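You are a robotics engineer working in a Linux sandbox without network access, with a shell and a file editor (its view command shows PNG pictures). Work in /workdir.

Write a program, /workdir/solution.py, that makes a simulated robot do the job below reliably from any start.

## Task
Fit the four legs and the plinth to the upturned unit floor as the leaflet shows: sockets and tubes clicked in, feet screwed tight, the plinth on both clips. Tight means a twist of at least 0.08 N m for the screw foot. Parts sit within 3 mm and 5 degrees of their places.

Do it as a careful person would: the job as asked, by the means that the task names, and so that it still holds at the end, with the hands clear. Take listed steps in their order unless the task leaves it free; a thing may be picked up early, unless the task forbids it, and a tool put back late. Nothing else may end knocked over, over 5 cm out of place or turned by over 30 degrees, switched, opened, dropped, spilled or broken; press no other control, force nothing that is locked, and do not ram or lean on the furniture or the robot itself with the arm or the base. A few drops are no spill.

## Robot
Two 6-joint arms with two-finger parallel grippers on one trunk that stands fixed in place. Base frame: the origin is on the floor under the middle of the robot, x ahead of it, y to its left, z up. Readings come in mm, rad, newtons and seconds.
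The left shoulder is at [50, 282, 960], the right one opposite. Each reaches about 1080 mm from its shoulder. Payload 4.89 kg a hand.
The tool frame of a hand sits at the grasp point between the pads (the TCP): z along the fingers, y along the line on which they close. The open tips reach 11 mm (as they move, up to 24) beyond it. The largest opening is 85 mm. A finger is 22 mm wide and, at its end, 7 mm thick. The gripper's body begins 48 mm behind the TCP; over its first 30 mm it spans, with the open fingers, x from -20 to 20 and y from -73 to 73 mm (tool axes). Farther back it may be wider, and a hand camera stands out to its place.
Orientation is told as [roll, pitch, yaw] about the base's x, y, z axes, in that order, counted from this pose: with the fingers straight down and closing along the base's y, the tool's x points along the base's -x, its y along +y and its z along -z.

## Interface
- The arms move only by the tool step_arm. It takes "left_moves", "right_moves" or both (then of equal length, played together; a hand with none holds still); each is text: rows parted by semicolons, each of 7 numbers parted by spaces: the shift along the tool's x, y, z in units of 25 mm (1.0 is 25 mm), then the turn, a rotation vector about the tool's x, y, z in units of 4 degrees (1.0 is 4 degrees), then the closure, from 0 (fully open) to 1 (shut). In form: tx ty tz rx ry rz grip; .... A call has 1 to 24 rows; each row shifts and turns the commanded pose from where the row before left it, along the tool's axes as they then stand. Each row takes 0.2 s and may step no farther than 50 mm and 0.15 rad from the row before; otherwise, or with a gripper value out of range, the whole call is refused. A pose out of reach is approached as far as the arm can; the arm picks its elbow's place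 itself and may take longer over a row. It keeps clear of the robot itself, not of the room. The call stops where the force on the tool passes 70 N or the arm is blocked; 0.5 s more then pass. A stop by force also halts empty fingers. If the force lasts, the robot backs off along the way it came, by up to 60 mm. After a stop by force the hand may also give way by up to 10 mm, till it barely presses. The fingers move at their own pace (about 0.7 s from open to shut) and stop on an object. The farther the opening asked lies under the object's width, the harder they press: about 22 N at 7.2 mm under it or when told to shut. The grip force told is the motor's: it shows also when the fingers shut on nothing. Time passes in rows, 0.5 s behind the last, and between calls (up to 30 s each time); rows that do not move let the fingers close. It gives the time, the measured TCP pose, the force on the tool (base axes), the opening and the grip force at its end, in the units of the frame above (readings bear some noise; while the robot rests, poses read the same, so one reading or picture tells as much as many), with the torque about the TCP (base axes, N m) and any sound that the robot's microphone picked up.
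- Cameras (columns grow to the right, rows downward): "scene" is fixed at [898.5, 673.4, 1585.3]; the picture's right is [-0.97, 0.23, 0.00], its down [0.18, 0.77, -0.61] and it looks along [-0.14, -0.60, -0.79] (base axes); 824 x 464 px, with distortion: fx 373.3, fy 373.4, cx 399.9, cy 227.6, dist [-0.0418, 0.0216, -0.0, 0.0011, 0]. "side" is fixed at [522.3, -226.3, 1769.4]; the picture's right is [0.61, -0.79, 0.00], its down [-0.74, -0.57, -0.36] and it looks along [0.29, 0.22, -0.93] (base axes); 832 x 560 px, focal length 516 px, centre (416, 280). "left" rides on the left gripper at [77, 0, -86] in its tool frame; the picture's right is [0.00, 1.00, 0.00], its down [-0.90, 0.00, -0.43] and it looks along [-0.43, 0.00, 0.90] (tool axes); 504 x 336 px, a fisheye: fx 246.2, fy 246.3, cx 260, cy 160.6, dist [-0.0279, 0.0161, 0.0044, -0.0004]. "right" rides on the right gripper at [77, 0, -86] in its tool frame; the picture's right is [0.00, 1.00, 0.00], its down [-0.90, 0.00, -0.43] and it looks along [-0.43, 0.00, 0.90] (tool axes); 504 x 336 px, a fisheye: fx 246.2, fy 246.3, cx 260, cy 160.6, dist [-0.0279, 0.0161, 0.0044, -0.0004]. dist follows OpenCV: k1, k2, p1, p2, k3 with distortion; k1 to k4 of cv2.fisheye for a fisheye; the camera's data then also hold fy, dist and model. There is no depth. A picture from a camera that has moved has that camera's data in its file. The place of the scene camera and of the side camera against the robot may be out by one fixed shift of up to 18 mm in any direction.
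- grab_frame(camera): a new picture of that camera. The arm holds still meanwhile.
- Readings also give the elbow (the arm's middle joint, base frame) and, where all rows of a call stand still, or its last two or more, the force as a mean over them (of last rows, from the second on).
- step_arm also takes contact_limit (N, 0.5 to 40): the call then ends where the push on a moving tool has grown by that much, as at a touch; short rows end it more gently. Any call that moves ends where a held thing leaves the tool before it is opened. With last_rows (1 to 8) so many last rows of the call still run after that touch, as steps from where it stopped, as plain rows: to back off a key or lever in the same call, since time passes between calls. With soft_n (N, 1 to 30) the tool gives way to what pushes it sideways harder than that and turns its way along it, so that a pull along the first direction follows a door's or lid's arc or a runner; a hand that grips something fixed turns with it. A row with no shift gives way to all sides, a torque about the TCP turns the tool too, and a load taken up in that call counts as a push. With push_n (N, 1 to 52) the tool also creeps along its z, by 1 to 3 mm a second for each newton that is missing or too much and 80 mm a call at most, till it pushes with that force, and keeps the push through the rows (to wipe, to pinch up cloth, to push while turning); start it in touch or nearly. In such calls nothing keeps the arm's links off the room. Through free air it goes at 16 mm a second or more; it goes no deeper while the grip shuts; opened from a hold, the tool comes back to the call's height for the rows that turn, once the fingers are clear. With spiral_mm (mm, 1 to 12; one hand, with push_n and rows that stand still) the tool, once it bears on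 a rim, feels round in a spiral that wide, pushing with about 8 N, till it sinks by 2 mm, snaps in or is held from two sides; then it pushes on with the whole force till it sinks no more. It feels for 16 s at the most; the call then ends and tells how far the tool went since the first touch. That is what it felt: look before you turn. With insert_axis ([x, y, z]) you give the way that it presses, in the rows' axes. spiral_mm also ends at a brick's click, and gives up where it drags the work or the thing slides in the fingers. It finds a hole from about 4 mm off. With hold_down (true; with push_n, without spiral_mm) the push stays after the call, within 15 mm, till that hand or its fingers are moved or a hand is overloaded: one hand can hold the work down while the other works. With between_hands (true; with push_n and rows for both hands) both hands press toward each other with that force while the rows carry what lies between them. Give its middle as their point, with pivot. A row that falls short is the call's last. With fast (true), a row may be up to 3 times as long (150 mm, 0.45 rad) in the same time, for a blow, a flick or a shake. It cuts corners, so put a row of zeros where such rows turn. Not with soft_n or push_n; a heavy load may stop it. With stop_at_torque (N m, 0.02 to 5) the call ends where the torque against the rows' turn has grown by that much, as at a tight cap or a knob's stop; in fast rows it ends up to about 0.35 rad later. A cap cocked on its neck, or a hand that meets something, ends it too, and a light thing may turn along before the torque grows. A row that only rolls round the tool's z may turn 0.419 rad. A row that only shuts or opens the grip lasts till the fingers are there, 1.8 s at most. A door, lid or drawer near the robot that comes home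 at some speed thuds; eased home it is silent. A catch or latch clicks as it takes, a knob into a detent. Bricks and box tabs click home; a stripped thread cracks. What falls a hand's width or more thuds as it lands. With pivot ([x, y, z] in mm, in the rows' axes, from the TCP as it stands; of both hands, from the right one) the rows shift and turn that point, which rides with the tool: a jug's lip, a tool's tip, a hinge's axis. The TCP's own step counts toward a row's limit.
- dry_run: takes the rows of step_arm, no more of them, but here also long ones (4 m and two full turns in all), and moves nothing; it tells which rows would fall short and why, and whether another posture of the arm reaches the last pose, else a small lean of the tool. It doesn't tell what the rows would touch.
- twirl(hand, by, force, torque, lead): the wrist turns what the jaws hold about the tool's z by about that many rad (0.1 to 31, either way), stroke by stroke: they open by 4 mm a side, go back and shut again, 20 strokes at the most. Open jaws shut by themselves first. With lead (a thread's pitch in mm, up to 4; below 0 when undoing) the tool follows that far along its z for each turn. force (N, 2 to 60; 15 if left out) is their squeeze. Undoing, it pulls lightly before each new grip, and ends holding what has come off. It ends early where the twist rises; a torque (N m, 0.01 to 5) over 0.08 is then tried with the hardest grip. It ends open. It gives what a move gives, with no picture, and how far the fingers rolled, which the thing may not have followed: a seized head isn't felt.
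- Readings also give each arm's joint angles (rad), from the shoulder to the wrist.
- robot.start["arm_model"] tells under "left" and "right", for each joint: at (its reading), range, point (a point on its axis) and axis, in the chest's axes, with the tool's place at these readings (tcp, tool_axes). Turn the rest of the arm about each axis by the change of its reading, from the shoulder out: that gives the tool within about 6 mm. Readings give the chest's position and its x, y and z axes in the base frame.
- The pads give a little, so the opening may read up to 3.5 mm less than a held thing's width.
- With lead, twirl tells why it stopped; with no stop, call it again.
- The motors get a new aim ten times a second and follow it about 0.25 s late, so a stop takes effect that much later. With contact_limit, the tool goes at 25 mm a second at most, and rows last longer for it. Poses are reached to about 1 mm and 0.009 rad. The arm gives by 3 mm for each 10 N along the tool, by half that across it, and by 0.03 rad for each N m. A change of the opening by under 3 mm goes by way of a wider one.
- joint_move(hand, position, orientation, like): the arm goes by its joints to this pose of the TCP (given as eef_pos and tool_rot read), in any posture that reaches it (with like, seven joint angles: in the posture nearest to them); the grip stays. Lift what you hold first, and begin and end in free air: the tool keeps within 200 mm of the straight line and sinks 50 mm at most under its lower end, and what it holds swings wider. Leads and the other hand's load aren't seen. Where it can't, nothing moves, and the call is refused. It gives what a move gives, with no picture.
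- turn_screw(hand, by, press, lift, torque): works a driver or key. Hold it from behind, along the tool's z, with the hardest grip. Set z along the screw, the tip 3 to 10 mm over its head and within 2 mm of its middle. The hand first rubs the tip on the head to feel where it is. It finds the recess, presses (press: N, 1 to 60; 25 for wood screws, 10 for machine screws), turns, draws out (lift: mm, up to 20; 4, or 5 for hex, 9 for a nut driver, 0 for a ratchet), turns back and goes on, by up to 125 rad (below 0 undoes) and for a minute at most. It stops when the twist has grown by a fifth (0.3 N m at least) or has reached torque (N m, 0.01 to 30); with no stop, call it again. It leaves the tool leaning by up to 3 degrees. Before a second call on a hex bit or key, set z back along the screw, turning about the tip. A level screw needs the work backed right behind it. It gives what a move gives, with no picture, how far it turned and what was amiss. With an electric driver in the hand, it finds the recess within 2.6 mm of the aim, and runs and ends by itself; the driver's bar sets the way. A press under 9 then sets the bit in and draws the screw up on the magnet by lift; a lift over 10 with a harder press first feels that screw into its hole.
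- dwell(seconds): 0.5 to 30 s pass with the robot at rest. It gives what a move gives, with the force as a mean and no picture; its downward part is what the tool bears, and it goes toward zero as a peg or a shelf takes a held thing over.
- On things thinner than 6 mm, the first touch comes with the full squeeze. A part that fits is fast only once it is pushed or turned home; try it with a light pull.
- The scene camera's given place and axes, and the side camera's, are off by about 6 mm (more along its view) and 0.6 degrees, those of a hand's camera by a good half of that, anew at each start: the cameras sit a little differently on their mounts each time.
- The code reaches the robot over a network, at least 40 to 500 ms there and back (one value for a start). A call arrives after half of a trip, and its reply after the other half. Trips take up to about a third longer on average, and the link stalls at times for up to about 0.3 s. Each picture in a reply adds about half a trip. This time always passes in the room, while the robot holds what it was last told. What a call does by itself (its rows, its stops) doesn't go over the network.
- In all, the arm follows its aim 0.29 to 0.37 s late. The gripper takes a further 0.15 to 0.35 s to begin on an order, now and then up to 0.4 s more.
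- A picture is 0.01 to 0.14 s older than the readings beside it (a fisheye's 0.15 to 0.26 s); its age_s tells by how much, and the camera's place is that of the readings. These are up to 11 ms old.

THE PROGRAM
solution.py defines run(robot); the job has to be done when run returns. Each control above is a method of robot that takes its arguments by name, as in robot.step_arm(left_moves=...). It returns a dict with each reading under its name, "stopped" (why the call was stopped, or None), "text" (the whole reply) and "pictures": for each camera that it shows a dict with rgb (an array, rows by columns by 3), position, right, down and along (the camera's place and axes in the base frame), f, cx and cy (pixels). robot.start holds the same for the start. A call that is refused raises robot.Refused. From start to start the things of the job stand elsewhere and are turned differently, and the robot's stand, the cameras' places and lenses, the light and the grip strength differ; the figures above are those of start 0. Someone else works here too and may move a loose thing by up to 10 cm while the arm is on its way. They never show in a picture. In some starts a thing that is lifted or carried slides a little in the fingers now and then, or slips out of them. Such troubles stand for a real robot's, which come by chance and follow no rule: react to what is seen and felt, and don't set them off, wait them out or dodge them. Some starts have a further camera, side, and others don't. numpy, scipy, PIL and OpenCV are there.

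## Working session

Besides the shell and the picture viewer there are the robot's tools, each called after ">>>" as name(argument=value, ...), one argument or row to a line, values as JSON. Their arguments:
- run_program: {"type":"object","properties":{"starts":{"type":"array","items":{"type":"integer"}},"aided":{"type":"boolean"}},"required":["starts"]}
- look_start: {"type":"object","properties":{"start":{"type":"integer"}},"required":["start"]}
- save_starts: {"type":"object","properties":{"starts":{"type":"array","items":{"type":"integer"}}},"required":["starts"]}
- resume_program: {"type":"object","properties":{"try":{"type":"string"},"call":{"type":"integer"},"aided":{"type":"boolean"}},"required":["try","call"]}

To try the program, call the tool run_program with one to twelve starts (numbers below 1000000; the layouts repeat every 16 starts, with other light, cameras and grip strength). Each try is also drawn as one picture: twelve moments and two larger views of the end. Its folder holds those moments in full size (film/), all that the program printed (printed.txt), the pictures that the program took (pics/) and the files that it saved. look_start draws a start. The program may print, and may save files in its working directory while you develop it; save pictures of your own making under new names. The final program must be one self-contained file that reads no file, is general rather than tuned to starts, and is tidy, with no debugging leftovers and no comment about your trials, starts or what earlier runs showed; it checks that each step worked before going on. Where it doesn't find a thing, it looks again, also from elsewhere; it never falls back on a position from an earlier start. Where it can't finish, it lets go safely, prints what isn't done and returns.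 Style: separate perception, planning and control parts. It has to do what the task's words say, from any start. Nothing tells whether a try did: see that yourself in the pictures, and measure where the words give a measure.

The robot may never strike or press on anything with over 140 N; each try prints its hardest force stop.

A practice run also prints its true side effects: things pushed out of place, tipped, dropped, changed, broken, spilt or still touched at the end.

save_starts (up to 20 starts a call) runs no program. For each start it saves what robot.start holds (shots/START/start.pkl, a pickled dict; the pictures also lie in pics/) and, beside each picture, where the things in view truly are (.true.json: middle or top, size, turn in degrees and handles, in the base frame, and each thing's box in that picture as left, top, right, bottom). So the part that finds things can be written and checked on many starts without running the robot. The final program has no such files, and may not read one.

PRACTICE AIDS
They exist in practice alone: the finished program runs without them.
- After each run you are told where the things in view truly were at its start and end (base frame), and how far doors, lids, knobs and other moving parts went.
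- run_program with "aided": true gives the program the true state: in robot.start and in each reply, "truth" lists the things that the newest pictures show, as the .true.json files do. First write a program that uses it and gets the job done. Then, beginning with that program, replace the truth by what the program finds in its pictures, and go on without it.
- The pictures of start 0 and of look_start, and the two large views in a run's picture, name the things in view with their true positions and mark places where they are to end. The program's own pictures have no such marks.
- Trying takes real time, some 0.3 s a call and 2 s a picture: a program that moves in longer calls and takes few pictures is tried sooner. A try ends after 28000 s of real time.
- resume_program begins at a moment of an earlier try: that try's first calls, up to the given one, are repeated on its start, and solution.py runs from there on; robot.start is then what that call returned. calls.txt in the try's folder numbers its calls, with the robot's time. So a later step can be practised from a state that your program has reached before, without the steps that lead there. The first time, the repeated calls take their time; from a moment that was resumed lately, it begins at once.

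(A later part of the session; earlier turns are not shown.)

```bash
cd /workdir; ls; ls dev dev/src; wc -l dev/src/*.py; cat dev/mk.sh; cat dev/src/00_head.py dev/src/10_things.py
```

```text
dev
pics
runs
shots
solution.py
start0
sum.py
dev:
base0.py
cam.py
ck.py
collect.py
e1.py
e2.py
e3.py
e4.py
e5.py
e5s.py
e6.py
e6lib.py
e7.py
hooks.py
lg.sh
lib.py
mk.sh
mont.py
pr.sh
pxstat.py
s7.pkl
src
sub.py
t0.py
t1.py
t2.py
t3.py
t4.py
x1.py
x2.py

dev/src:
00_head.py
10_things.py
20_arm.py
30_see.py
40_plan.py
50_control.py
60_job.py
   91 dev/src/00_head.py
  212 dev/src/10_things.py
  110 dev/src/20_arm.py
  650 dev/src/30_see.py
  457 dev/src/40_plan.py
  110 dev/src/50_control.py
  330 dev/src/60_job.py
 1960 total
cd /workdir; cat dev/src/*.py $@ > solution.py; python -m pyflakes solution.py 2>/dev/null; python -c "import ast;ast.parse(open('solution.py').read())"
"""Fit four legs and a plinth to an upturned unit floor with a two-armed robot.

The file has five parts: the things of the job, the arms, perception, planning and control.
Lengths are in mm, angles in rad, forces in N. A pose is a 4 x 4 matrix in the base frame.
"""
import copy
import itertools
from dataclasses import dataclass, field
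from functools import cache, cached_property

import cv2
import numpy as np
from scipy import ndimage
from scipy.spatial import ConvexHull, cKDTree
from scipy.spatial.transform import Rotation

DEG = np.pi / 180
X, Y, Z = np.eye(3)


class Failure(Exception):
    """A step did not work out; the message says which."""


def frame(axes=np.eye(3), origin=(0, 0, 0)):
    """Pose, or stack of poses, from rotation matrices and positions."""
    axes, origin = np.asarray(axes, float), np.asarray(origin, float)
    pose = np.zeros(np.broadcast_shapes(axes.shape[:-2], origin.shape[:-1]) + (4, 4))
    pose[..., :3, :3], pose[..., :3, 3], pose[..., 3, 3] = axes, origin, 1
    return pose


def shift(*offset):
    return frame(origin=np.stack(np.broadcast_arrays(*offset), -1))


def raised(pose, height):
    return shift(0, 0, height) @ pose


def turn(axis, angle):
    vector = np.asarray(angle, float)[..., None] * axis
    return frame(Rotation.from_rotvec(vector.reshape(-1, 3)).as_matrix().reshape(vector.shape + (3,)))


def inverse(pose):
    return np.linalg.inv(pose)


def carry(pose, points):
    """Points (n x 3) of a frame, or of a stack of frames, told in the parent frame."""
    return points @ np.swapaxes(pose[..., :3, :3], -1, -2) + pose[..., None, :3, 3]


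def length(vectors):
    return np.sqrt(np.einsum("...i,...i", vectors, vectors))


def unit(vectors):
    return vectors / (length(vectors)[..., None] + 1e-12)


def wrap(angle):
    return (angle + np.pi) % (2 * np.pi) - np.pi


def heading(pose):
    """How far a level pose is turned about the vertical."""
    return np.arctan2(pose[..., 1, 0], pose[..., 0, 0])


def slant(pose):
    """Angle between a pose's z axis and the vertical."""
    return np.arccos(np.clip(pose[..., 2, 2], -1, 1))


def apart(first, second):
    return float(np.linalg.norm(first[:3, 3] - second[:3, 3]))


def rotation_between(first, second):
    """Rotation vector from one pose to another, in the axes of the first."""
    return Rotation.from_matrix(first[:3, :3].T @ second[:3, :3]).as_rotvec()


def ramp(value, zero, one):
    return np.clip((value - zero) / (one - zero), 0, 1)


def lattice(*axes):
    return np.stack(np.meshgrid(*axes, indexing="ij"), -1)


# ======================================================================================
# The things of the job
# ======================================================================================

@dataclass(frozen=True)
class Round:
    """A cylinder about the z axis, hollow if it has a bore."""
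    low: float
    high: float
    radius: float
    bore: float = 0.0

    def distance(self, points):
        radial = np.hypot(points[..., 0], points[..., 1])
        side = np.maximum(radial - self.radius, self.bore - radial if self.bore else -np.inf)
        end = np.maximum(self.low - points[..., 2], points[..., 2] - self.high)
        return np.hypot(np.maximum(side, 0), np.maximum(end, 0)) + np.minimum(np.maximum(side, end), 0)

    def entry(self, eye, rays):
        """Where eye + t * ray first meets the solid; infinite for a miss."""
        ends = np.array([[self.low - eye[2]], [self.high - eye[2]]]) / (rays[:, 2] + 1e-9)
        square = rays[:, 0] ** 2 + rays[:, 1] ** 2 + 1e-9
        middle = -(rays[:, :2] @ eye[:2]) / square
        miss = eye[:2] @ eye[:2] - middle ** 2 * square
        half = np.sqrt(np.maximum(self.radius ** 2 - miss, 0) / square)
        first, last = np.maximum(ends.min(0), middle - half), np.minimum(ends.max(0), middle + half)
        through = miss + square * ((ends - middle) ** 2).max(0) < self.bore ** 2
        return np.where((first < last) & (last > 0) & ~through, first, np.inf)

    def edges(self, eye, step):
        """Points and tangents of every line that can be part of the outline."""
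        lines = [circle(radius, level, step) for radius in (self.radius, self.bore) if radius
                 for level in (self.low, self.high)]
        reach = np.hypot(eye[0], eye[1])
        if reach > self.radius:
            for side in (-1, 1):
                angle = np.arctan2(eye[1], eye[0]) + side * np.arccos(self.radius / reach)
                foot = self.radius * np.array([np.cos(angle), np.sin(angle), 0])
                lines.append(segment(foot + self.low * Z, foot + self.high * Z, step))
        return lines


@dataclass(frozen=True)
class Box:
    low: tuple
    high: tuple

    def distance(self, points):
        beyond = np.maximum(self.low - points, points - self.high)
        return np.linalg.norm(np.maximum(beyond, 0), axis=-1) + np.minimum(beyond.max(-1), 0)

    def entry(self, eye, rays):
        ends = (np.array([self.low, self.high]) - eye)[:, None] / (rays + 1e-9)
        first, last = ends.min(0).max(-1), ends.max(0).min(-1)
        return np.where((first < last) & (last > 0), first, np.inf)

    def edges(self, eye, step):
        return [box_edges(self, step)]


@cache
def box_edges(box, step):
    corners = np.array(list(itertools.product(*zip(box.low, box.high))), float)
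    lines = [segment(a, b, step) for a, b in itertools.combinations(corners, 2) if np.sum(a != b) == 1]
    return tuple(np.vstack(column) for column in zip(*lines))


@cache
def circle(radius, level, step):
    angle = np.linspace(0, 2 * np.pi, max(12, int(2 * np.pi * radius / step)), endpoint=False)
    cos, sin = np.cos(angle), np.sin(angle)
    return np.stack([radius * cos, radius * sin, level + 0 * cos], -1), np.stack([-sin, cos, 0 * cos], -1)


def segment(start, end, step):
    count = max(1, int(np.linalg.norm(end - start) / step))
    share = (np.arange(count)[:, None] + 0.5) / count
    return start + share * (end - start), np.tile(unit(end - start), (count, 1))


@dataclass(frozen=True, eq=False)
class Shape:
    """A kind of thing. Its z axis points up once it is fitted, and tone names its colour."""
    name: str
    tone: str
    solids: tuple
    holes: tuple = ()
    marks: tuple = ()           # flat shapes of another tone on its faces

    def distance(self, points):
        return np.min([solid.distance(points) for solid in self.solids], axis=0)

    def entry(self, eye, rays):
        return np.min([solid.entry(eye, rays) for solid in self.solids], axis=0)

    @cached_property
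    def rim(self):
        """Points along all edges."""
        return np.vstack([points for solid in self.solids for points, _ in solid.edges(np.zeros(3), 5)])

    @cached_property
    def middle(self):
        return np.array([0, 0, (self.rim[:, 2].min() + self.rim[:, 2].max()) / 2])

    @cached_property
    def size(self):
        return float(np.linalg.norm(self.rim - self.middle, axis=1).max())


HOLE_RADIUS = 7.5
PANEL_THICKNESS = 19.5          # with the mat under it
LABEL_MIDDLE, LABEL_AREA = 81.0, 110 * 40.0
POCKET_LEVEL = 36.0

MOUTH = Shape("mouth", "deep", (Round(41.9, 42, 19),))
SOCKET = Shape("socket", "dark", (Round(0, 12, 7), Round(12, 16, 29), Round(16, 42, 23)), marks=(MOUTH,))
TUBE = Shape("tube", "dark", (Round(0, 104, 18.5), Round(104, 125, 15)))
FOOT = Shape("foot", "dark", (Round(0, 36, 21), Round(36, 42, 28)))
CLIP = Shape("clip", "orange", (Round(0, 14, 23, 19), Box((-7.5, 22, 0.5), (7.5, 35, 8)),
                                Box((-10.3, 34.3, 2), (10.3, 36.7, 24)), Box((-6.5, 34.3, 23), (6.5, 36.7, 30))))
PANEL = Shape("panel", "white", (Box((-150, -135, -18), (150, 135, 0)),),
              holes=((-95, 72), (95, 72), (-95, -72), (95, -72)))
PLINTH = Shape("plinth", "green", (Box((-150, -8, 0), (150, 8, 140)),))
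HOLDER = Shape("holder", "white", (Box((-75, -75, -18), (75, 75, 0)),),
               holes=((-45, 45), (45, 45), (-45, -45), (45, -45)))

STOCK = {SOCKET: 4, TUBE: 4, CLIP: 2, FOOT: 4, PLINTH: 1}
SEAT_LEVEL = {SOCKET: -12.0, TUBE: 5.0, CLIP: 30.0, FOOT: 109.0}     # over the panel's top
FRONT_LEGS = (0, 1)             # the holes on the label's side
PLACES = [(shape, leg) for shape in SEAT_LEVEL for leg in (FRONT_LEGS if shape is CLIP else range(4))]
ENTRY = {SOCKET: 12.0, TUBE: 25.0, CLIP: 100.0, FOOT: 21.0}          # over its seat, a part first meets the leg
THREAD, PITCH = 11.0, 4.0       # how far a foot screws down, and by how much in a turn
PLINTH_SEAT = shift(0, 117, 0)


@dataclass(eq=False)
class Thing:
    shape: Shape
    pose: np.ndarray
    views: list = field(default_factory=list)       # pictures that show it where it now is
    merit: float = 1.0                              # how well it suits them

    @property
    def middle(self):
        return carry(self.pose, self.shape.middle[None])[0]

    @property
    def top(self):
        return carry(self.pose, self.shape.rim)[:, 2].max()

    def distance(self, points):
        return self.shape.distance((points - self.pose[:3, 3]) @ self.pose[:3, :3])

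    def entry(self, eye, rays):
        return self.shape.entry((eye - self.pose[:3, 3]) @ self.pose[:3, :3], rays @ self.pose[:3, :3])


def inside(outline, points):
    """How far points lie inside a convex outline, given as lines (a, b, c)."""
    return -(points[..., :2] @ outline[:, :2].T + outline[:, 2]).max(-1)


class World:
    """What is known of the bench: the panel, what is fitted to it and what lies around."""

    def __init__(self, panel):
        self.panel = panel
        self.first_place = panel.pose.copy()
        self.table = panel.pose[2, 3] - PANEL_THICKNESS
        self.loose = []             # parts still to be fitted
        self.fitted = {}            # (shape, leg) -> part
        self.holder = None
        self.boards = []
        self.table_outline = None
        self.work_area = None       # the outline round the parts as they were laid out
        self.failed = []            # tool poses at which something went wrong

    def seat(self, shape, leg):
        """Where a part belongs, in the panel's frame."""
        return shift(*PANEL.holes[leg], SEAT_LEVEL[shape])

    def fit(self, shape, leg, pose):
        self.fitted[shape, leg] = Thing(shape, self.panel.pose @ pose)

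    def leg_under(self, part):
        """The leg on which an upright part stands, or None."""
        offsets = length(carry(inverse(self.panel.pose), part.middle[None])[:, :2] - PANEL.holes)
        return int(offsets.argmin()) if offsets.min() < 6 and slant(part.pose) < 10 * DEG else None

    def finished(self, panel_pose):
        """The bench as it will be with all legs on and the panel at this pose."""
        world = copy.copy(self)
        world.panel, world.loose, world.fitted = Thing(PANEL, panel_pose), self.stock(PLINTH), {}
        for shape, leg in PLACES:
            world.fit(shape, leg, world.seat(shape, leg))
        return world

    def stock(self, shape):
        return [part for part in self.loose if part.shape is shape]

    def leg(self, leg):
        return [part for (_, where), part in self.fitted.items() if where == leg]

    def move_panel(self, motion):
        for thing in (self.panel, *self.fitted.values()):
            thing.pose = motion @ thing.pose

    def things(self, without=()):
        everything = [self.panel, self.holder, *self.boards, *self.loose, *self.fitted.values()]
        return [thing for thing in everything if thing is not None and thing not in without]
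```

```bash
cd /workdir; cat dev/src/20_arm.py; cat dev/src/50_control.py
```

```text
# ======================================================================================
# The arms
# ======================================================================================

FULL_OPENING = 85.0
TOOL_DOWN = frame(np.diag([-1.0, 1.0, -1.0]))
CAMERA_ON_TOOL = frame(np.array([[0, -0.903, -0.4296], [1, 0, 0], [0, -0.4296, 0.903]]), (77, 0, -86))
HAND = Shape("hand", "dark", (Box((-14, -24, -48), (14, 24, 24)), Box((-22, -72, -95), (22, 72, -35)),
                              Box((-62, -32, -135), (104, 32, -78)), Round(-250, -90, 45)))


def tool_pose(position, yaw=0.0, lean=0.0):
    """Fingers down, leaned about their closing line by lean and turned about the vertical by yaw."""
    return frame(origin=position) @ turn(Z, yaw) @ turn(Y, -np.asarray(lean)) @ TOOL_DOWN


def finger_tip(opening):
    """How far the finger tips reach beyond the TCP."""
    return np.sqrt(57.0 ** 2 - (opening / 2 - 6) ** 2) - 33


def hand_spheres(opening, closes_to=None):
    """The gripper as rows of (x, y, z, radius) in the tool frame, with the tips' way as it closes."""
    half, tip = opening / 2, finger_tip(opening)
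    longest = finger_tip(opening if closes_to is None else closes_to)
    elbow = 54 + 11 * opening / FULL_OPENING
    finger = [(x, half + 3.5, z, 3.5) for x in (-8.3, 0, 8.3) for z in (longest - 2.8, tip - 11, tip - 21, tip - 31)]
    finger += [(x, y, z, 10) for x in (-8, 8) for y, z in
               ((half + 11, tip - 44), (half + 21, tip - 53), ((half + 21 + elbow) / 2, -55), (elbow, -70),
                (elbow, -85), (0, -58), (18, -58), (36, -58))]
    finger += [(0, 30, -82, 22), (82, 8, -102, 21)]
    body = [(0, 0, -82, 22), (52, 0, -115, 18), (-42, 0, -102, 20), (0, 0, -125, 42), (0, 0, -160, 42),
            (0, 0, -200, 42)]
    return np.array(finger + [(x, -y, z, radius) for x, y, z, radius in finger if y] + body, float)


class Arm:
    """Kinematics of one arm.

    A posture is (azimuth, out, up, pitch, splay, roll): the direction of the arm's plane, the
    place of the first wrist joint in that plane, and the three wrist angles.
    """
    UPPER, FORE, OFFSET, WRIST, TOOL = 425.0, 392.0, 134.0, 100.0, 242.0
    REACH, ROLL = 814.0, 3.0

    def __init__(self, name, start):
        self.name, self.side = name, 1 if name == "left" else -1
        joint = np.array(start["arm_model"][name]["point"][0])
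        self.base = start["chest position"] + joint @ np.array(start["chest axes"])
        self.parking = tool_pose((450, 520 * self.side, 1090))
        self.partner = []           # the other arm, as it stands while this one works

    def posture(self, pose):
        along = pose[..., :3, 2]
        wrist = pose[..., :3, 3] - self.TOOL * along - self.base
        radius = np.maximum(np.hypot(wrist[..., 0], wrist[..., 1]), self.OFFSET + 1)
        azimuth = np.arctan2(wrist[..., 1], wrist[..., 0]) + self.side * np.arcsin(self.OFFSET / radius)
        ahead = along[..., 0] * np.cos(azimuth) + along[..., 1] * np.sin(azimuth)
        aside = along[..., 1] * np.cos(azimuth) - along[..., 0] * np.sin(azimuth)
        pitch, splay = np.arctan2(ahead, -along[..., 2]), np.arcsin(np.clip(aside, -1, 1))
        rest = inverse(self._wrist_axes(azimuth, pitch, splay)) @ pose
        out = np.sqrt(radius ** 2 - self.OFFSET ** 2) - self.WRIST * np.cos(pitch)
        up = wrist[..., 2] - self.WRIST * np.sin(pitch)
        return np.stack([azimuth, out, up, pitch, splay, heading(rest)], -1)

    @staticmethod
    def _wrist_axes(azimuth, pitch, splay):
        return turn(Z, azimuth) @ turn(Y, -pitch) @ turn(X, splay) @ TOOL_DOWN

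    def pose(self, posture):
        azimuth, out, up, pitch, splay, roll = np.moveaxis(posture, -1, 0)
        wrist = shift(out + self.WRIST * np.cos(pitch), -self.side * self.OFFSET, up + self.WRIST * np.sin(pitch))
        centre = self.base + (turn(Z, azimuth) @ wrist)[..., :3, 3]
        return frame(origin=centre) @ self._wrist_axes(azimuth, pitch, splay) @ turn(Z, roll) @ shift(0, 0, self.TOOL)

    def slack(self, pose):
        """Reach to spare at these poses; below zero where the arm cannot take them."""
        _, out, up, pitch, splay, roll = np.moveaxis(self.posture(pose), -1, 0)
        allowed = (abs(roll) < self.ROLL) & (abs(splay) < 62 * DEG) & (pitch > -55 * DEG) & (pitch < 75 * DEG)
        return np.where(allowed & (out > 150), self.REACH - np.hypot(out, up), -1000.0)

    def pulled_in(self, pose, slack=4.0):
        """The same pose, drawn toward the shoulder as far as it takes to reach it."""
        posture = self.posture(pose)
        longest = np.sqrt(np.maximum((self.REACH - slack) ** 2 - posture[..., 2] ** 2, 0))
        posture[..., 1] = np.minimum(posture[..., 1], longest)
        return self.pose(posture)

    def bulk(self, pose):
        """The hand and the arm behind it as things to keep clear of."""
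        centres, _ = self.spheres(pose[None], np.zeros((0, 4)))
        link = Shape("arm", "dark", (Round(-50, 50, 50),))
        return [Thing(HAND, pose)] + [Thing(link, shift(*centre)) for centre in centres[0]]

    def spheres(self, poses, hand):
        """Centres (n x m x 3) and radii (m) of spheres round the hand, the wrist and the forearm."""
        azimuth, out, up, pitch, _, _ = self.posture(poses).T
        span = np.minimum(np.hypot(out, up), self.UPPER + self.FORE - 0.1)
        rise = np.arctan2(up, out) + np.arccos((self.UPPER ** 2 + span ** 2 - self.FORE ** 2) / (2 * self.UPPER * span))
        joint = np.stack([out, 0 * out, up], -1)
        elbow = self.UPPER * np.stack([np.cos(rise), 0 * rise, np.sin(rise)], -1)
        inward, link = -self.side * Y, np.stack([np.cos(pitch), 0 * pitch, np.sin(pitch)], -1)
        centres = [joint + share * (elbow - joint) for share in np.arange(0, 0.9, 0.1)]
        centres += [joint + across * inward for across in (-15, 45, 90)]
        centres += [joint + self.OFFSET * inward + reach * link for reach in (-20, 15, 55, 100)]
        links = self.base + np.stack(centres, 1) @ np.swapaxes(turn(Z, azimuth)[:, :3, :3], 1, 2)
        radii = np.concatenate([hand[:, 3], np.full(len(centres), 47.0)])
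        return np.concatenate([carry(poses, hand[:, :3]), links], 1), radii


# ======================================================================================
# Control
# ======================================================================================

ROWS_PER_CALL = 24
SQUEEZE = 12.0                  # the fingers are told this much less than a part's width


class Slipped(Failure):
    """What the hand held has left it."""


class Link:
    """The robot, its latest readings and what it has heard since the last motion began."""

    def __init__(self, robot):
        self.robot, self.reading, self.heard = robot, robot.start, ""

    def play(self, paths, rest=0, **options):
        """Takes each hand along its poses, a row for each; returns whether a stop in the options ended it."""
        count = max(map(len, paths.values())) + rest
        rows = {hand.name + "_moves": hand.rows(path, count) for hand, path in paths.items()}
        self.heard = ""
        for first in range(0, count, ROWS_PER_CALL):
            moves = {name: "; ".join(texts[first:first + ROWS_PER_CALL]) for name, texts in rows.items()}
            try:
                self.reading = self.robot.step_arm(**moves, **options)
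            except self.robot.Refused as refusal:
                raise Failure(f"a move was refused: {refusal}") from refusal
            self.heard += str(self.reading.get("heard") or "")
            reason = self.reading["stopped"]
            if reason and "left the tool" in reason:
                raise Slipped("the part slipped out of the fingers")
            if reason and not options:
                raise Failure(f"a move was stopped: {reason}")
            if reason:
                return True
        return False


class Hand(Arm):
    """One arm with its gripper and its camera."""

    def __init__(self, name, link):
        super().__init__(name, link.reading)
        self.link, self.camera, self.closure = link, Camera(), 0.0
        self.grasp = None           # how it holds a part, while it does

    def read(self, name):
        return np.array(self.link.reading[f"{self.name}_{name}"], float)

    @property
    def place(self):
        return frame(Rotation.from_euler("xyz", self.read("tool_rot")).as_matrix(), self.read("eef_pos")) @ TOOL_DOWN

    @property
    def opening(self):
        return float(self.read("width"))

    @property
    def load(self):
        return self.grasp.held(self.place)

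    def rows(self, path, count):
        poses = [self.place] + list(path)
        poses += poses[-1:] * (count + 1 - len(poses))
        steps = [(*(inverse(a) @ b)[:3, 3] / 25, *rotation_between(a, b) / (4 * DEG), self.closure)
                 for a, b in zip(poses, poses[1:])]
        return [" ".join(f"{number:.4f}" for number in step) for step in steps]

    def follow(self, path, rest=0, **options):
        return self.link.play({self: path}, rest, **options)

    def move(self, pose, step=ROW_SHIFT, rest=0, **options):
        return self.follow(line(self.place, pose, step), rest, **options)

    def arrive(self, pose, within=1.2):
        """Makes up for what a longer move has left over, and comes to rest."""
        for _ in range(3):
            self.move(pose, 15, rest=1)
            if apart(self.place, pose) < within:
                return
        if apart(self.place, pose) > 3 * within:
            raise Failure(f"the {self.name} hand falls short")

    def feel(self, pose, limit=6.0):
        """Moves slowly toward the pose; returns whether it touched something on the way."""
        return self.move(pose, 10, contact_limit=limit)

    def press(self, force, spiral):
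        """Presses down with the force, feeling round for the hole."""
        down = [round(float(number), 3) for number in -self.place[2, :3]]
        self.follow([], rest=2, push_n=force, spiral_mm=spiral, insert_axis=down)

    def set_opening(self, opening):
        """Sets what the fingers are told in all rows from now on."""
        self.closure = float(np.clip(1 - opening / FULL_OPENING, 0, 1))

    def grip(self, opening):
        self.set_opening(opening)
        self.follow([], rest=1)

    def holds(self, shape):
        return -6 < self.opening - WIDTH[shape] < 3

    def look(self):
        picture = self.link.robot.grab_frame(camera=self.name)["pictures"][self.name]
        return View(picture, self.camera, self.opening)
```

```bash
cd /workdir; cat dev/src/60_job.py; cat dev/hooks.py dev/ck.py dev/lg.sh
```

```text
SWEEP_HEIGHT = 1090.0
# Stations of the left hand as (x, y, yaw, lean); the right hand mirrors them.
SWEEP = ((330, 300, 0, 0), (560, 180, 0, 0), (730, 430, 0, 0), (870, 220, 0, 14), (860, 400, -90, 0),
         (600, 200, -90, 0), (400, 500, -60, 0))
OVER_PARTS = 175.0              # at this height over the table the fingers clear all loose parts
TIGHT = 0.08                    # N m
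FACING = 2.5 * DEG              # a clip this near to outward takes the plinth


class Fitter:
    """Does the job step by step, and checks each step."""

    def __init__(self, robot):
        self.link = Link(robot)
        self.hands = [Hand(name, self.link) for name in ("left", "right")]
        self.world = None
        self.tight = set()
        for hand in self.hands:
            self.other(hand).partner = hand.bulk(hand.parking)

    # ---- getting about

    def other(self, hand):
        return self.hands[hand is self.hands[0]]

    def park(self, hand):
        if apart(hand.place, hand.parking) > 30:
            hand.follow(plan_travel(hand, hand.place, hand.parking, hand_spheres(FULL_OPENING), self.world))

    def travel(self, hand, goal, exact=True):
        """Takes a hand to the goal, the other arm out of the way unless it holds something."""
        other = self.other(hand)
        if other.grasp is None:
            self.park(other)
        hand.partner = other.bulk(other.place if other.grasp else other.parking)
        spheres = hand.grasp.spheres if hand.grasp else hand_spheres(FULL_OPENING * (1 - hand.closure))
        hand.follow(plan_travel(hand, hand.place, goal, spheres, self.world), rest=0 if exact else 3)
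        if exact:
            hand.arrive(goal)

    def look_at(self, point, count, hands=None, height=270.0):
        """Pictures of a point from several sides, count from each hand."""
        views = []
        for hand, pose in plan_views(hands or self.hands, point, self.world, count, height):
            hand.set_opening(FULL_OPENING)
            self.travel(hand, pose, exact=False)
            views.append(hand.look())
        return views

    # ---- finding things

    def sweep(self, aside=0.0):
        """Pictures of the whole bench from above."""
        views = []
        for hand in self.hands:
            hand.set_opening(FULL_OPENING)
        self.link.play({hand: through([hand.place] + climb(hand, hand.place, SWEEP_HEIGHT)) for hand in self.hands})
        for x, y, yaw, lean in SWEEP:
            goals = [tool_pose((x - aside, (y + aside) * hand.side, SWEEP_HEIGHT), yaw * DEG * hand.side, lean * DEG)
                     for hand in self.hands]
            self.link.play({hand: line(hand.place, goal) for hand, goal in zip(self.hands, goals)}, rest=3)
            views += [hand.look() for hand in self.hands]
        return views

    def survey(self):
        views = self.sweep()
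        panel = find_panel(views)
        if panel is None:
            views += self.sweep(aside=70)
            panel = find_panel(views)
        if panel is None:
            raise Failure("the panel is not to be seen")
        balance_white(views, panel)
        world = self.world = World(panel)
        views += self.look_at(panel.pose[:3, 3], 3, height=340)
        if calibrate(views, panel) < 0.6:
            raise Failure("the panel's edges cannot be made out")
        world = self.world = World(panel)
        world.table_outline = find_table(views, world.table)
        world.loose += find_plinth(views, world.table)
        world.boards = find_boards(views, world)
        self.add_parts(views, BENCH, fallen=False)
        world.holder = find_holder(views, world)

    def missing(self, shape):
        known = self.world.loose + list(self.world.fitted.values()) + [hand.grasp for hand in self.hands if hand.grasp]
        return STOCK[shape] - sum(part.shape is shape for part in known)

    def add_parts(self, views, window, fallen=True):
        for shapes in ((SOCKET, TUBE, FOOT), (CLIP,)):
            shapes = [shape for shape in shapes if self.missing(shape) > 0]
            for part in find_parts(shapes, views, self.world, window, fallen) if shapes else ():
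                if self.missing(part.shape) > 0:
                    self.world.loose.append(part)

    def look_again(self, place):
        """Finds anew the parts round a place, and those that have gone from there."""
        world = self.world
        views = self.look_at(np.array([*place[:2], world.table + 30]), 3)
        world.loose = [part for part in world.loose if length((part.middle - place)[:2]) > 130]
        self.add_parts(views, around(place, 220))

    # ---- one part

    def confirm(self, hand, part):
        view = hand.look()
        if not follow_part(part, view, self.world) or gone_parts(view, self.world, part.middle, 120):
            raise Failure(f"things round the {part.shape.name} are no longer as they were")

    def pick(self, part, grasp):
        hand, world = grasp.hand, self.world
        hand.set_opening(grasp.opening)
        outside = frame(origin=way_off(part)) @ part.pose @ grasp.tool
        descent = climb(hand, outside, world.table + OVER_PARTS)[::-1]
        self.travel(hand, descent[0])
        self.confirm(hand, part)
        if len(descent) > 1:
            hand.follow(through(descent, 20))
            hand.arrive(frame(origin=way_off(part)) @ part.pose @ grasp.tool)
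            self.confirm(hand, part)
        hand.arrive(frame(origin=way_off(part)) @ part.pose @ grasp.tool)
        if hand.feel(part.pose @ grasp.tool):
            raise Failure(f"the fingers met something on their way to the {part.shape.name}")
        hand.arrive(part.pose @ grasp.tool)
        self.confirm(hand, part)
        hand.grip(WIDTH[part.shape] - SQUEEZE)
        if not hand.holds(part.shape):
            raise Failure(f"the fingers did not close on the {part.shape.name}")
        world.loose.remove(part)
        hand.grasp = grasp
        hand.move(raised(hand.place, length(way_off(part))), 10)

    def bring(self, hand, leg):
        """Takes the held part to just over its leg; returns where it is to be let go, in the panel's frame."""
        grasp, world = hand.grasp, self.world
        target = plan_mount(grasp, leg, world)
        mouth = shift(0, 0, SEAT_LEVEL[grasp.shape] + ENTRY[grasp.shape] - target[2, 3]) @ target
        self.travel(hand, hand.pulled_in(raised(world.panel.pose @ mouth, 22) @ grasp.tool))
        view = hand.look()
        if not follow_panel([view], world, [hand.load]):
            raise Failure("the panel is not where it was")
        grasp.tool = inverse(follow_held(hand.load, hand.place, [view], world.things())) @ hand.place
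        if hand.feel(raised(world.panel.pose @ mouth, 6) @ grasp.tool):
            hand.move(raised(hand.place, 4))
        return target

    def let_go(self, hand):
        grasp, part = hand.grasp, hand.load
        hand.grip(grasp.opening)
        hand.grasp = None
        outside = raised(hand.place, max(part.top - hand.place[2, 3] + 40, 40))
        hand.follow(through(climb(hand, hand.place, outside[2, 3]), 15), rest=3)

    def mount(self, hand, leg):
        shape, world = hand.grasp.shape, self.world
        target = self.bring(hand, leg)
        goal = world.panel.pose @ target @ hand.grasp.tool
        if shape in (SOCKET, TUBE):
            hand.press(25, 5)
            if "snap" not in self.link.heard:
                raise Failure(f"the {shape.name} did not click in")
        else:
            hand.feel(goal)
            if hand.place[2, 3] - goal[2, 3] > 4:
                hand.press(6, 4)
            if hand.place[2, 3] - goal[2, 3] > 5:
                raise Failure(f"the {shape.name} did not go down to its place")
        world.fit(shape, leg, target)
        self.let_go(hand)
        if shape is CLIP:
            world.fit(shape, leg, world.seat(shape, leg) @ turn(Z, heading(target)))

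    def recover(self, hand):
        place = hand.place[:3, 3]
        self.world.failed.append(hand.place)
        hand.grip(min(hand.opening + 16, FULL_OPENING))
        hand.grasp = None
        hand.follow(through(climb(hand, hand.place, hand.place[2, 3] + 70), 15))
        self.look_again(place)

    def fit_part(self, shape, leg):
        for _ in range(4):
            parts = self.world.stock(shape)
            plan = parts and plan_fitting(self.hands, parts, leg, self.world)
            if not plan:
                break
            hand = plan[1].hand
            try:
                self.pick(*plan)
                self.mount(hand, leg)
                return
            except Failure as trouble:
                print(f"{trouble}; looking again")
                self.recover(hand)
        raise Failure(f"a {shape.name} could not be fitted")

    # ---- the feet

    def take_foot(self, strokes, level):
        """Comes down round a foot, and closes on it across the first stroke's grip to set the leg upright."""
        hand, yaw = strokes.hand, strokes.first - 85 * DEG
        hand.set_opening(WIDTH[FOOT] + ROOMS[0])
        self.travel(hand, strokes.at(yaw, level + 32))
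        if hand.feel(strokes.at(yaw, level)):
            raise Failure("the fingers met something on their way to a foot")
        self.stroke(strokes, yaw, 0, level)

    def stroke(self, strokes, start, angle, level=0.0, step=ROW_ROLL, **options):
        """Closes on the foot at the yaw start, turns it clockwise and opens; returns how far, and if it was stopped."""
        hand, stopped = strokes.hand, False
        hand.follow(strokes.arc(strokes.yaw, start, (level, level)))
        hand.arrive(strokes.at(start, level), 0.8)
        hand.grip(WIDTH[FOOT] - SQUEEZE)
        if not hand.holds(FOOT):
            raise Failure("the fingers did not close on a foot")
        if angle:
            levels = level, max(level - PITCH * angle / (2 * np.pi) - 0.5, 0)
            stopped = hand.follow(strokes.arc(start, start - angle, levels, step), **options)
        turned = start - strokes.yaw
        hand.grip(WIDTH[FOOT] + ROOMS[0])
        return turned, stopped

    def leave_foot(self, hand):
        hand.follow(through(climb(hand, hand.place, hand.place[2, 3] + 40), 20))

    def tighten(self, leg):
        """Screws a foot down till it holds the twist asked for on two grips running."""
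        world = self.world
        strokes = plan_strokes(self.hands, leg, world)
        level = world.fitted[FOOT, leg].pose[2, 3] - strokes.seat[2, 3]
        self.take_foot(strokes, level)
        turns, holds = 0.0, 0
        while holds < 2:
            if turns > 6:
                raise Failure("a foot turns without coming tight")
            start, angle, step = strokes.first, strokes.first - strokes.last, ROW_ROLL
            if holds:
                start = min(strokes.yaw + 90 * DEG, strokes.first)
                angle, step = 40 * DEG, 0.07
            turned, stopped = self.stroke(strokes, start, angle, level, step, stop_at_torque=TIGHT + 0.005)
            turns += turned / (2 * np.pi) + 0.05 * stopped
            level = max(level - PITCH * turned / (2 * np.pi), 0)
            holds = holds + 1 if stopped and level < 2.5 else 0
            world.fit(FOOT, leg, raised(world.seat(FOOT, leg), level))
            if holds == 1:
                self.stroke(strokes, strokes.first, 20 * DEG, step=0.1)
        self.leave_foot(strokes.hand)
        self.tight.add(leg)

    def clip_angle(self, leg, hand):
        """How far clockwise a leg has to turn for its clip to face outward; a little below zero if it is past."""
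        world, clip = self.world, self.world.fitted[CLIP, leg]
        views = self.look_at(carry(clip.pose, np.array([[0, 40, 24.0]]))[0], 3, [hand], 215)
        clip.pose, agreement = find_tongue(clip, views, world.things([clip]))
        if agreement < 0.4:
            raise Failure("a clip is not to be seen on its leg")
        return (heading(inverse(world.panel.pose) @ clip.pose) + FACING) % (2 * np.pi) - FACING

    def face_clip(self, leg):
        """Turns a whole leg on by its tight foot, which takes the clip along, till the tongue points outward."""
        strokes, clip = plan_strokes(self.hands, leg, self.world), self.world.fitted[CLIP, leg]
        for _ in range(7):
            angle = self.clip_angle(leg, strokes.hand)
            if angle < FACING:
                return
            angle -= 0.5 * DEG if angle < 20 * DEG else 10 * DEG
            clip.pose = clip.pose @ turn(Z, -angle)
            self.take_foot(strokes, 0)
            while angle > 0.5 * DEG:
                part = min(angle, strokes.first - strokes.last)
                self.stroke(strokes, strokes.first, part, step=max(part / 12, 0.03))
                angle -= part
            self.leave_foot(strokes.hand)
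        raise Failure("a clip does not come to face outward")

    # ---- the plinth

    def hang_plinth(self, hand):
        world, grasp = self.world, hand.grasp
        run_in = plan_run_in(grasp, world)
        self.travel(hand, run_in[0])
        if hand.follow(through(run_in, 20)):
            raise Failure("the plinth met something on its way to the legs")
        hand.arrive(run_in[-1])
        views = self.look_at(carry(world.panel.pose, np.array([[0, 100, 70.0]]))[0], 3, [self.other(hand)])
        moved, agreement = fit([hand.load], views, world.things() + hand.bulk(hand.place), (5, 0.3, 5, 0.002, 0.05, 0.002), (12, 8, 4, 3, 2), hand.place)
        note('plinth', agreement, _err(hand.load), _err(Thing(PLINTH, moved @ hand.load.pose)))
        grasp.tool = inverse(moved @ hand.load.pose) @ hand.place
        hand.arrive(world.panel.pose @ PLINTH_READY @ grasp.tool, 0.8)
        seated = world.panel.pose @ PLINTH_SEAT @ grasp.tool
        touched = hand.move(world.panel.pose @ shift(0, -3, 31) @ PLINTH_SEAT @ grasp.tool, 1.0, contact_limit=2.0)
        note('in', touched, inverse(world.panel.pose) @ hand.load.pose[:, 3], hand.read('wrist_force'))
        for _ in range(8):
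            touched = hand.feel(raised(hand.place, -5), 8)
            note('down', touched, inverse(world.panel.pose) @ hand.load.pose[:, 3], hand.read('wrist_force'), hand.read('moment'))
            if touched:
                break
        self.let_go(hand)

    def fit_plinth(self):
        plinth = self.world.stock(PLINTH)[0]
        grasp = plan_plinth(self.hands, plinth, self.world)
        if grasp is None:
            raise Failure("the plinth is out of reach")
        self.pick(plinth, grasp)
        self.hang_plinth(grasp.hand)

    def legs_in_order(self, shape):
        legs = FRONT_LEGS if shape is CLIP else range(4)
        return sorted(legs, key=lambda leg: -(self.world.panel.pose @ self.world.seat(shape, leg))[0, 3])

    def assemble(self):
        self.survey()
        for shape in (SOCKET, TUBE, CLIP, FOOT):
            for leg in self.legs_in_order(shape):
                self.fit_part(shape, leg)
                if shape is FOOT:
                    self.tighten(leg)
                    if leg in FRONT_LEGS:
                        self.face_clip(leg)
        self.fit_plinth()


def run(robot):
    try:
        Fitter(robot).assemble()
    except Failure as trouble:
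        print(f"Not done: {trouble}")


# ---------------- dev hooks
import pickle as _pk, time as _tm, traceback as _tb
np.set_printoptions(precision=2, suppress=True, linewidth=200)
_log = open('log.txt', 'w'); _S = {'truth': {}, 'calls': 0, 't': 0}
def note(*a):
    print(f"[{_S['calls']} t{_S['t']:.0f}]", *a, file=_log, flush=True)
class _Spy:
    def __init__(s, r): s.r = r; s.Refused = r.Refused; s.start = r.start
    def __getattr__(s, n):
        f = getattr(s.r, n)
        def g(**k):
            out = f(**k); _S['calls'] += 1; _S['t'] = out.get('t', _S['t'])
            if out.get('truth') and n == 'grab_frame': _S['truth'] = out['truth']
            if out.get('stopped') or out.get('heard') or 'out of reach' in out.get('text', ''):
                note('  !', str(out.get('stopped'))[:90], '|', out.get('heard'), '| REACH' * ('out of reach' in out['text']))
            return out
        return g
def _err(part):
    c = carry(part.pose, np.array([[0, 7, 15.] if part.shape is CLIP else [0, -4, 70.]]))[0] if part.shape in (CLIP, PLINTH) else part.middle
    ts = [t for t in _S['truth'] if t['name'].split()[-1] == part.shape.name]
    if not ts: return f'{part.shape.name} at {c.round()} T{slant(part.pose)/DEG:.0f}'
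    t = min(ts, key=lambda t: length(c - t['centre']))
    y = f" dyaw{wrap(heading(part.pose) - t['yaw'] * DEG) / DEG:.1f}" if part.shape in (CLIP, PANEL, PLINTH) else ''
    return f"{part.shape.name} {c.round()} err{(c - t['centre']).round(1)} T{slant(part.pose)/DEG:.0f}/{t['tilt']}{y}"
def _wrap(owner, name, after=None, before=None):
    f = owner[name] if isinstance(owner, dict) else getattr(owner, name)
    def g(*a, **k):
        if before: before(*a, **k)
        out = f(*a, **k)
        if after: after(out, *a, **k)
        return out
    if isinstance(owner, dict): owner[name] = g
    else: setattr(owner, name, g)
G = globals()
_wrap(Fitter, 'survey', lambda o, s: note('survey', _err(s.world.panel), len(s.world.loose), [_err(p) for p in s.world.loose if p.merit < .55]))
_wrap(Fitter, 'pick', before=lambda s, p, g: note('PICK', p.shape.name, p.middle.round(), f'T{slant(p.pose)/DEG:.0f}', g.hand.name, 'lean', round(np.arcsin(-g.tool[2, 0]) / DEG), 'cost', round(g.cost, 1), 'open', g.opening))
_wrap(G, 'follow_part', lambda o, p, v, w: note('  see', o, _err(p)))
_wrap(G, 'follow_panel', lambda o, v, w, *a: note('  panel', o, _err(w.panel)))
_wrap(G, 'follow_held', lambda o, p, t, *a: note('  held', _err(p), '->', _err(Thing(p.shape, o)).split('err')[-1]))
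_wrap(Hand, 'press', lambda o, h, *a: note('  press', h.place[:3, 3].round(1), h.read('wrist_force'), h.opening))
_wrap(Fitter, 'look_again', lambda o, s, p: note('  again', [_err(p) for p in s.world.loose], [s.missing(k) for k in STOCK]))
def _clips(o, s, *a):
    _S['truth'] = s.hands[0].link.robot.grab_frame(camera='scene').get('truth') or []
    note('  true', [(t['name'][-4:], t['centre'], t['yaw'], t['tilt']) for t in _S['truth'] if t['name'][-4:] in ('clip', 'foot', 'anel') and t['centre'][2] > 760])
_wrap(Fitter, 'tighten', _clips)
_wrap(Fitter, 'stroke', lambda o, s, st, a, b, *r, **k: b and note('  stroke', round(b / DEG), round(o[0] / DEG), o[1], r[:1], st.hand.name, round(st.lean / DEG)))
_wrap(Fitter, 'clip_angle', lambda o, s, leg, h: note('  clip', round(o / DEG, 1), _err(s.world.fitted[CLIP, leg])))
_run, _print = run, print
def print(*a, **k):
    if not k: note('SAYS', *a)
    _print(*a, **k)
def run(robot):
    try: _run(_Spy(robot))
    except Exception: note(_tb.format_exc()); raise
    note('END')

import pickle as _pk, copy as _cp
_SH = {k.name: k for k in (SOCKET, TUBE, FOOT, CLIP, PANEL, PLINTH, HOLDER, HAND)}
def _pack(t): return t and (t.shape.name if t.shape.name in _SH else (t.shape.solids[0].low, t.shape.solids[0].high), t.pose.copy())
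def _unpack(p): return p and Thing(_SH[p[0]] if isinstance(p[0], str) else Shape('board', 'white', (Box(*p[0]),)), p[1])
def save_state(path, w, cams, extra):
    d = {k: v for k, v in vars(w).items() if k not in ('panel', 'holder', 'loose', 'fitted', 'boards', 'views')}
    _pk.dump((_pack(w.panel), _pack(w.holder), [_pack(t) for t in w.loose], [_pack(t) for t in w.boards],
              {(s.name, l): _pack(t) for (s, l), t in w.fitted.items()}, d, [(c.correction, c.white) for c in cams], extra), open(path, 'wb'))
def load_state(path, cams):
    p, h, l, b, f, d, cs, extra = _pk.load(open(path, 'rb'))
    w = World(_unpack(p)); vars(w).update(d); w.holder = _unpack(h); w.loose = [_unpack(t) for t in l]; w.boards = [_unpack(t) for t in b]
    w.fitted = {(_SH[s], k): _unpack(t) for (s, k), t in f.items()}
    for c, (a, b) in zip(cams, cs): c.correction, c.white = a, b
    return w, extra
sed "s/\.0,/,/g; s/\.0\]/]/g; s/, /,/g; s/'//g; s/  */ /g; s/\[ /[/g; s/\. / /g; s/\.\]/]/g; s/stopped in row [0-9]* ([a-z ]*): //; s/; the comm[^|]*//; s/ | None//" /workdir/runs/$1/log.txt | cut -c1-${2:-200}
```

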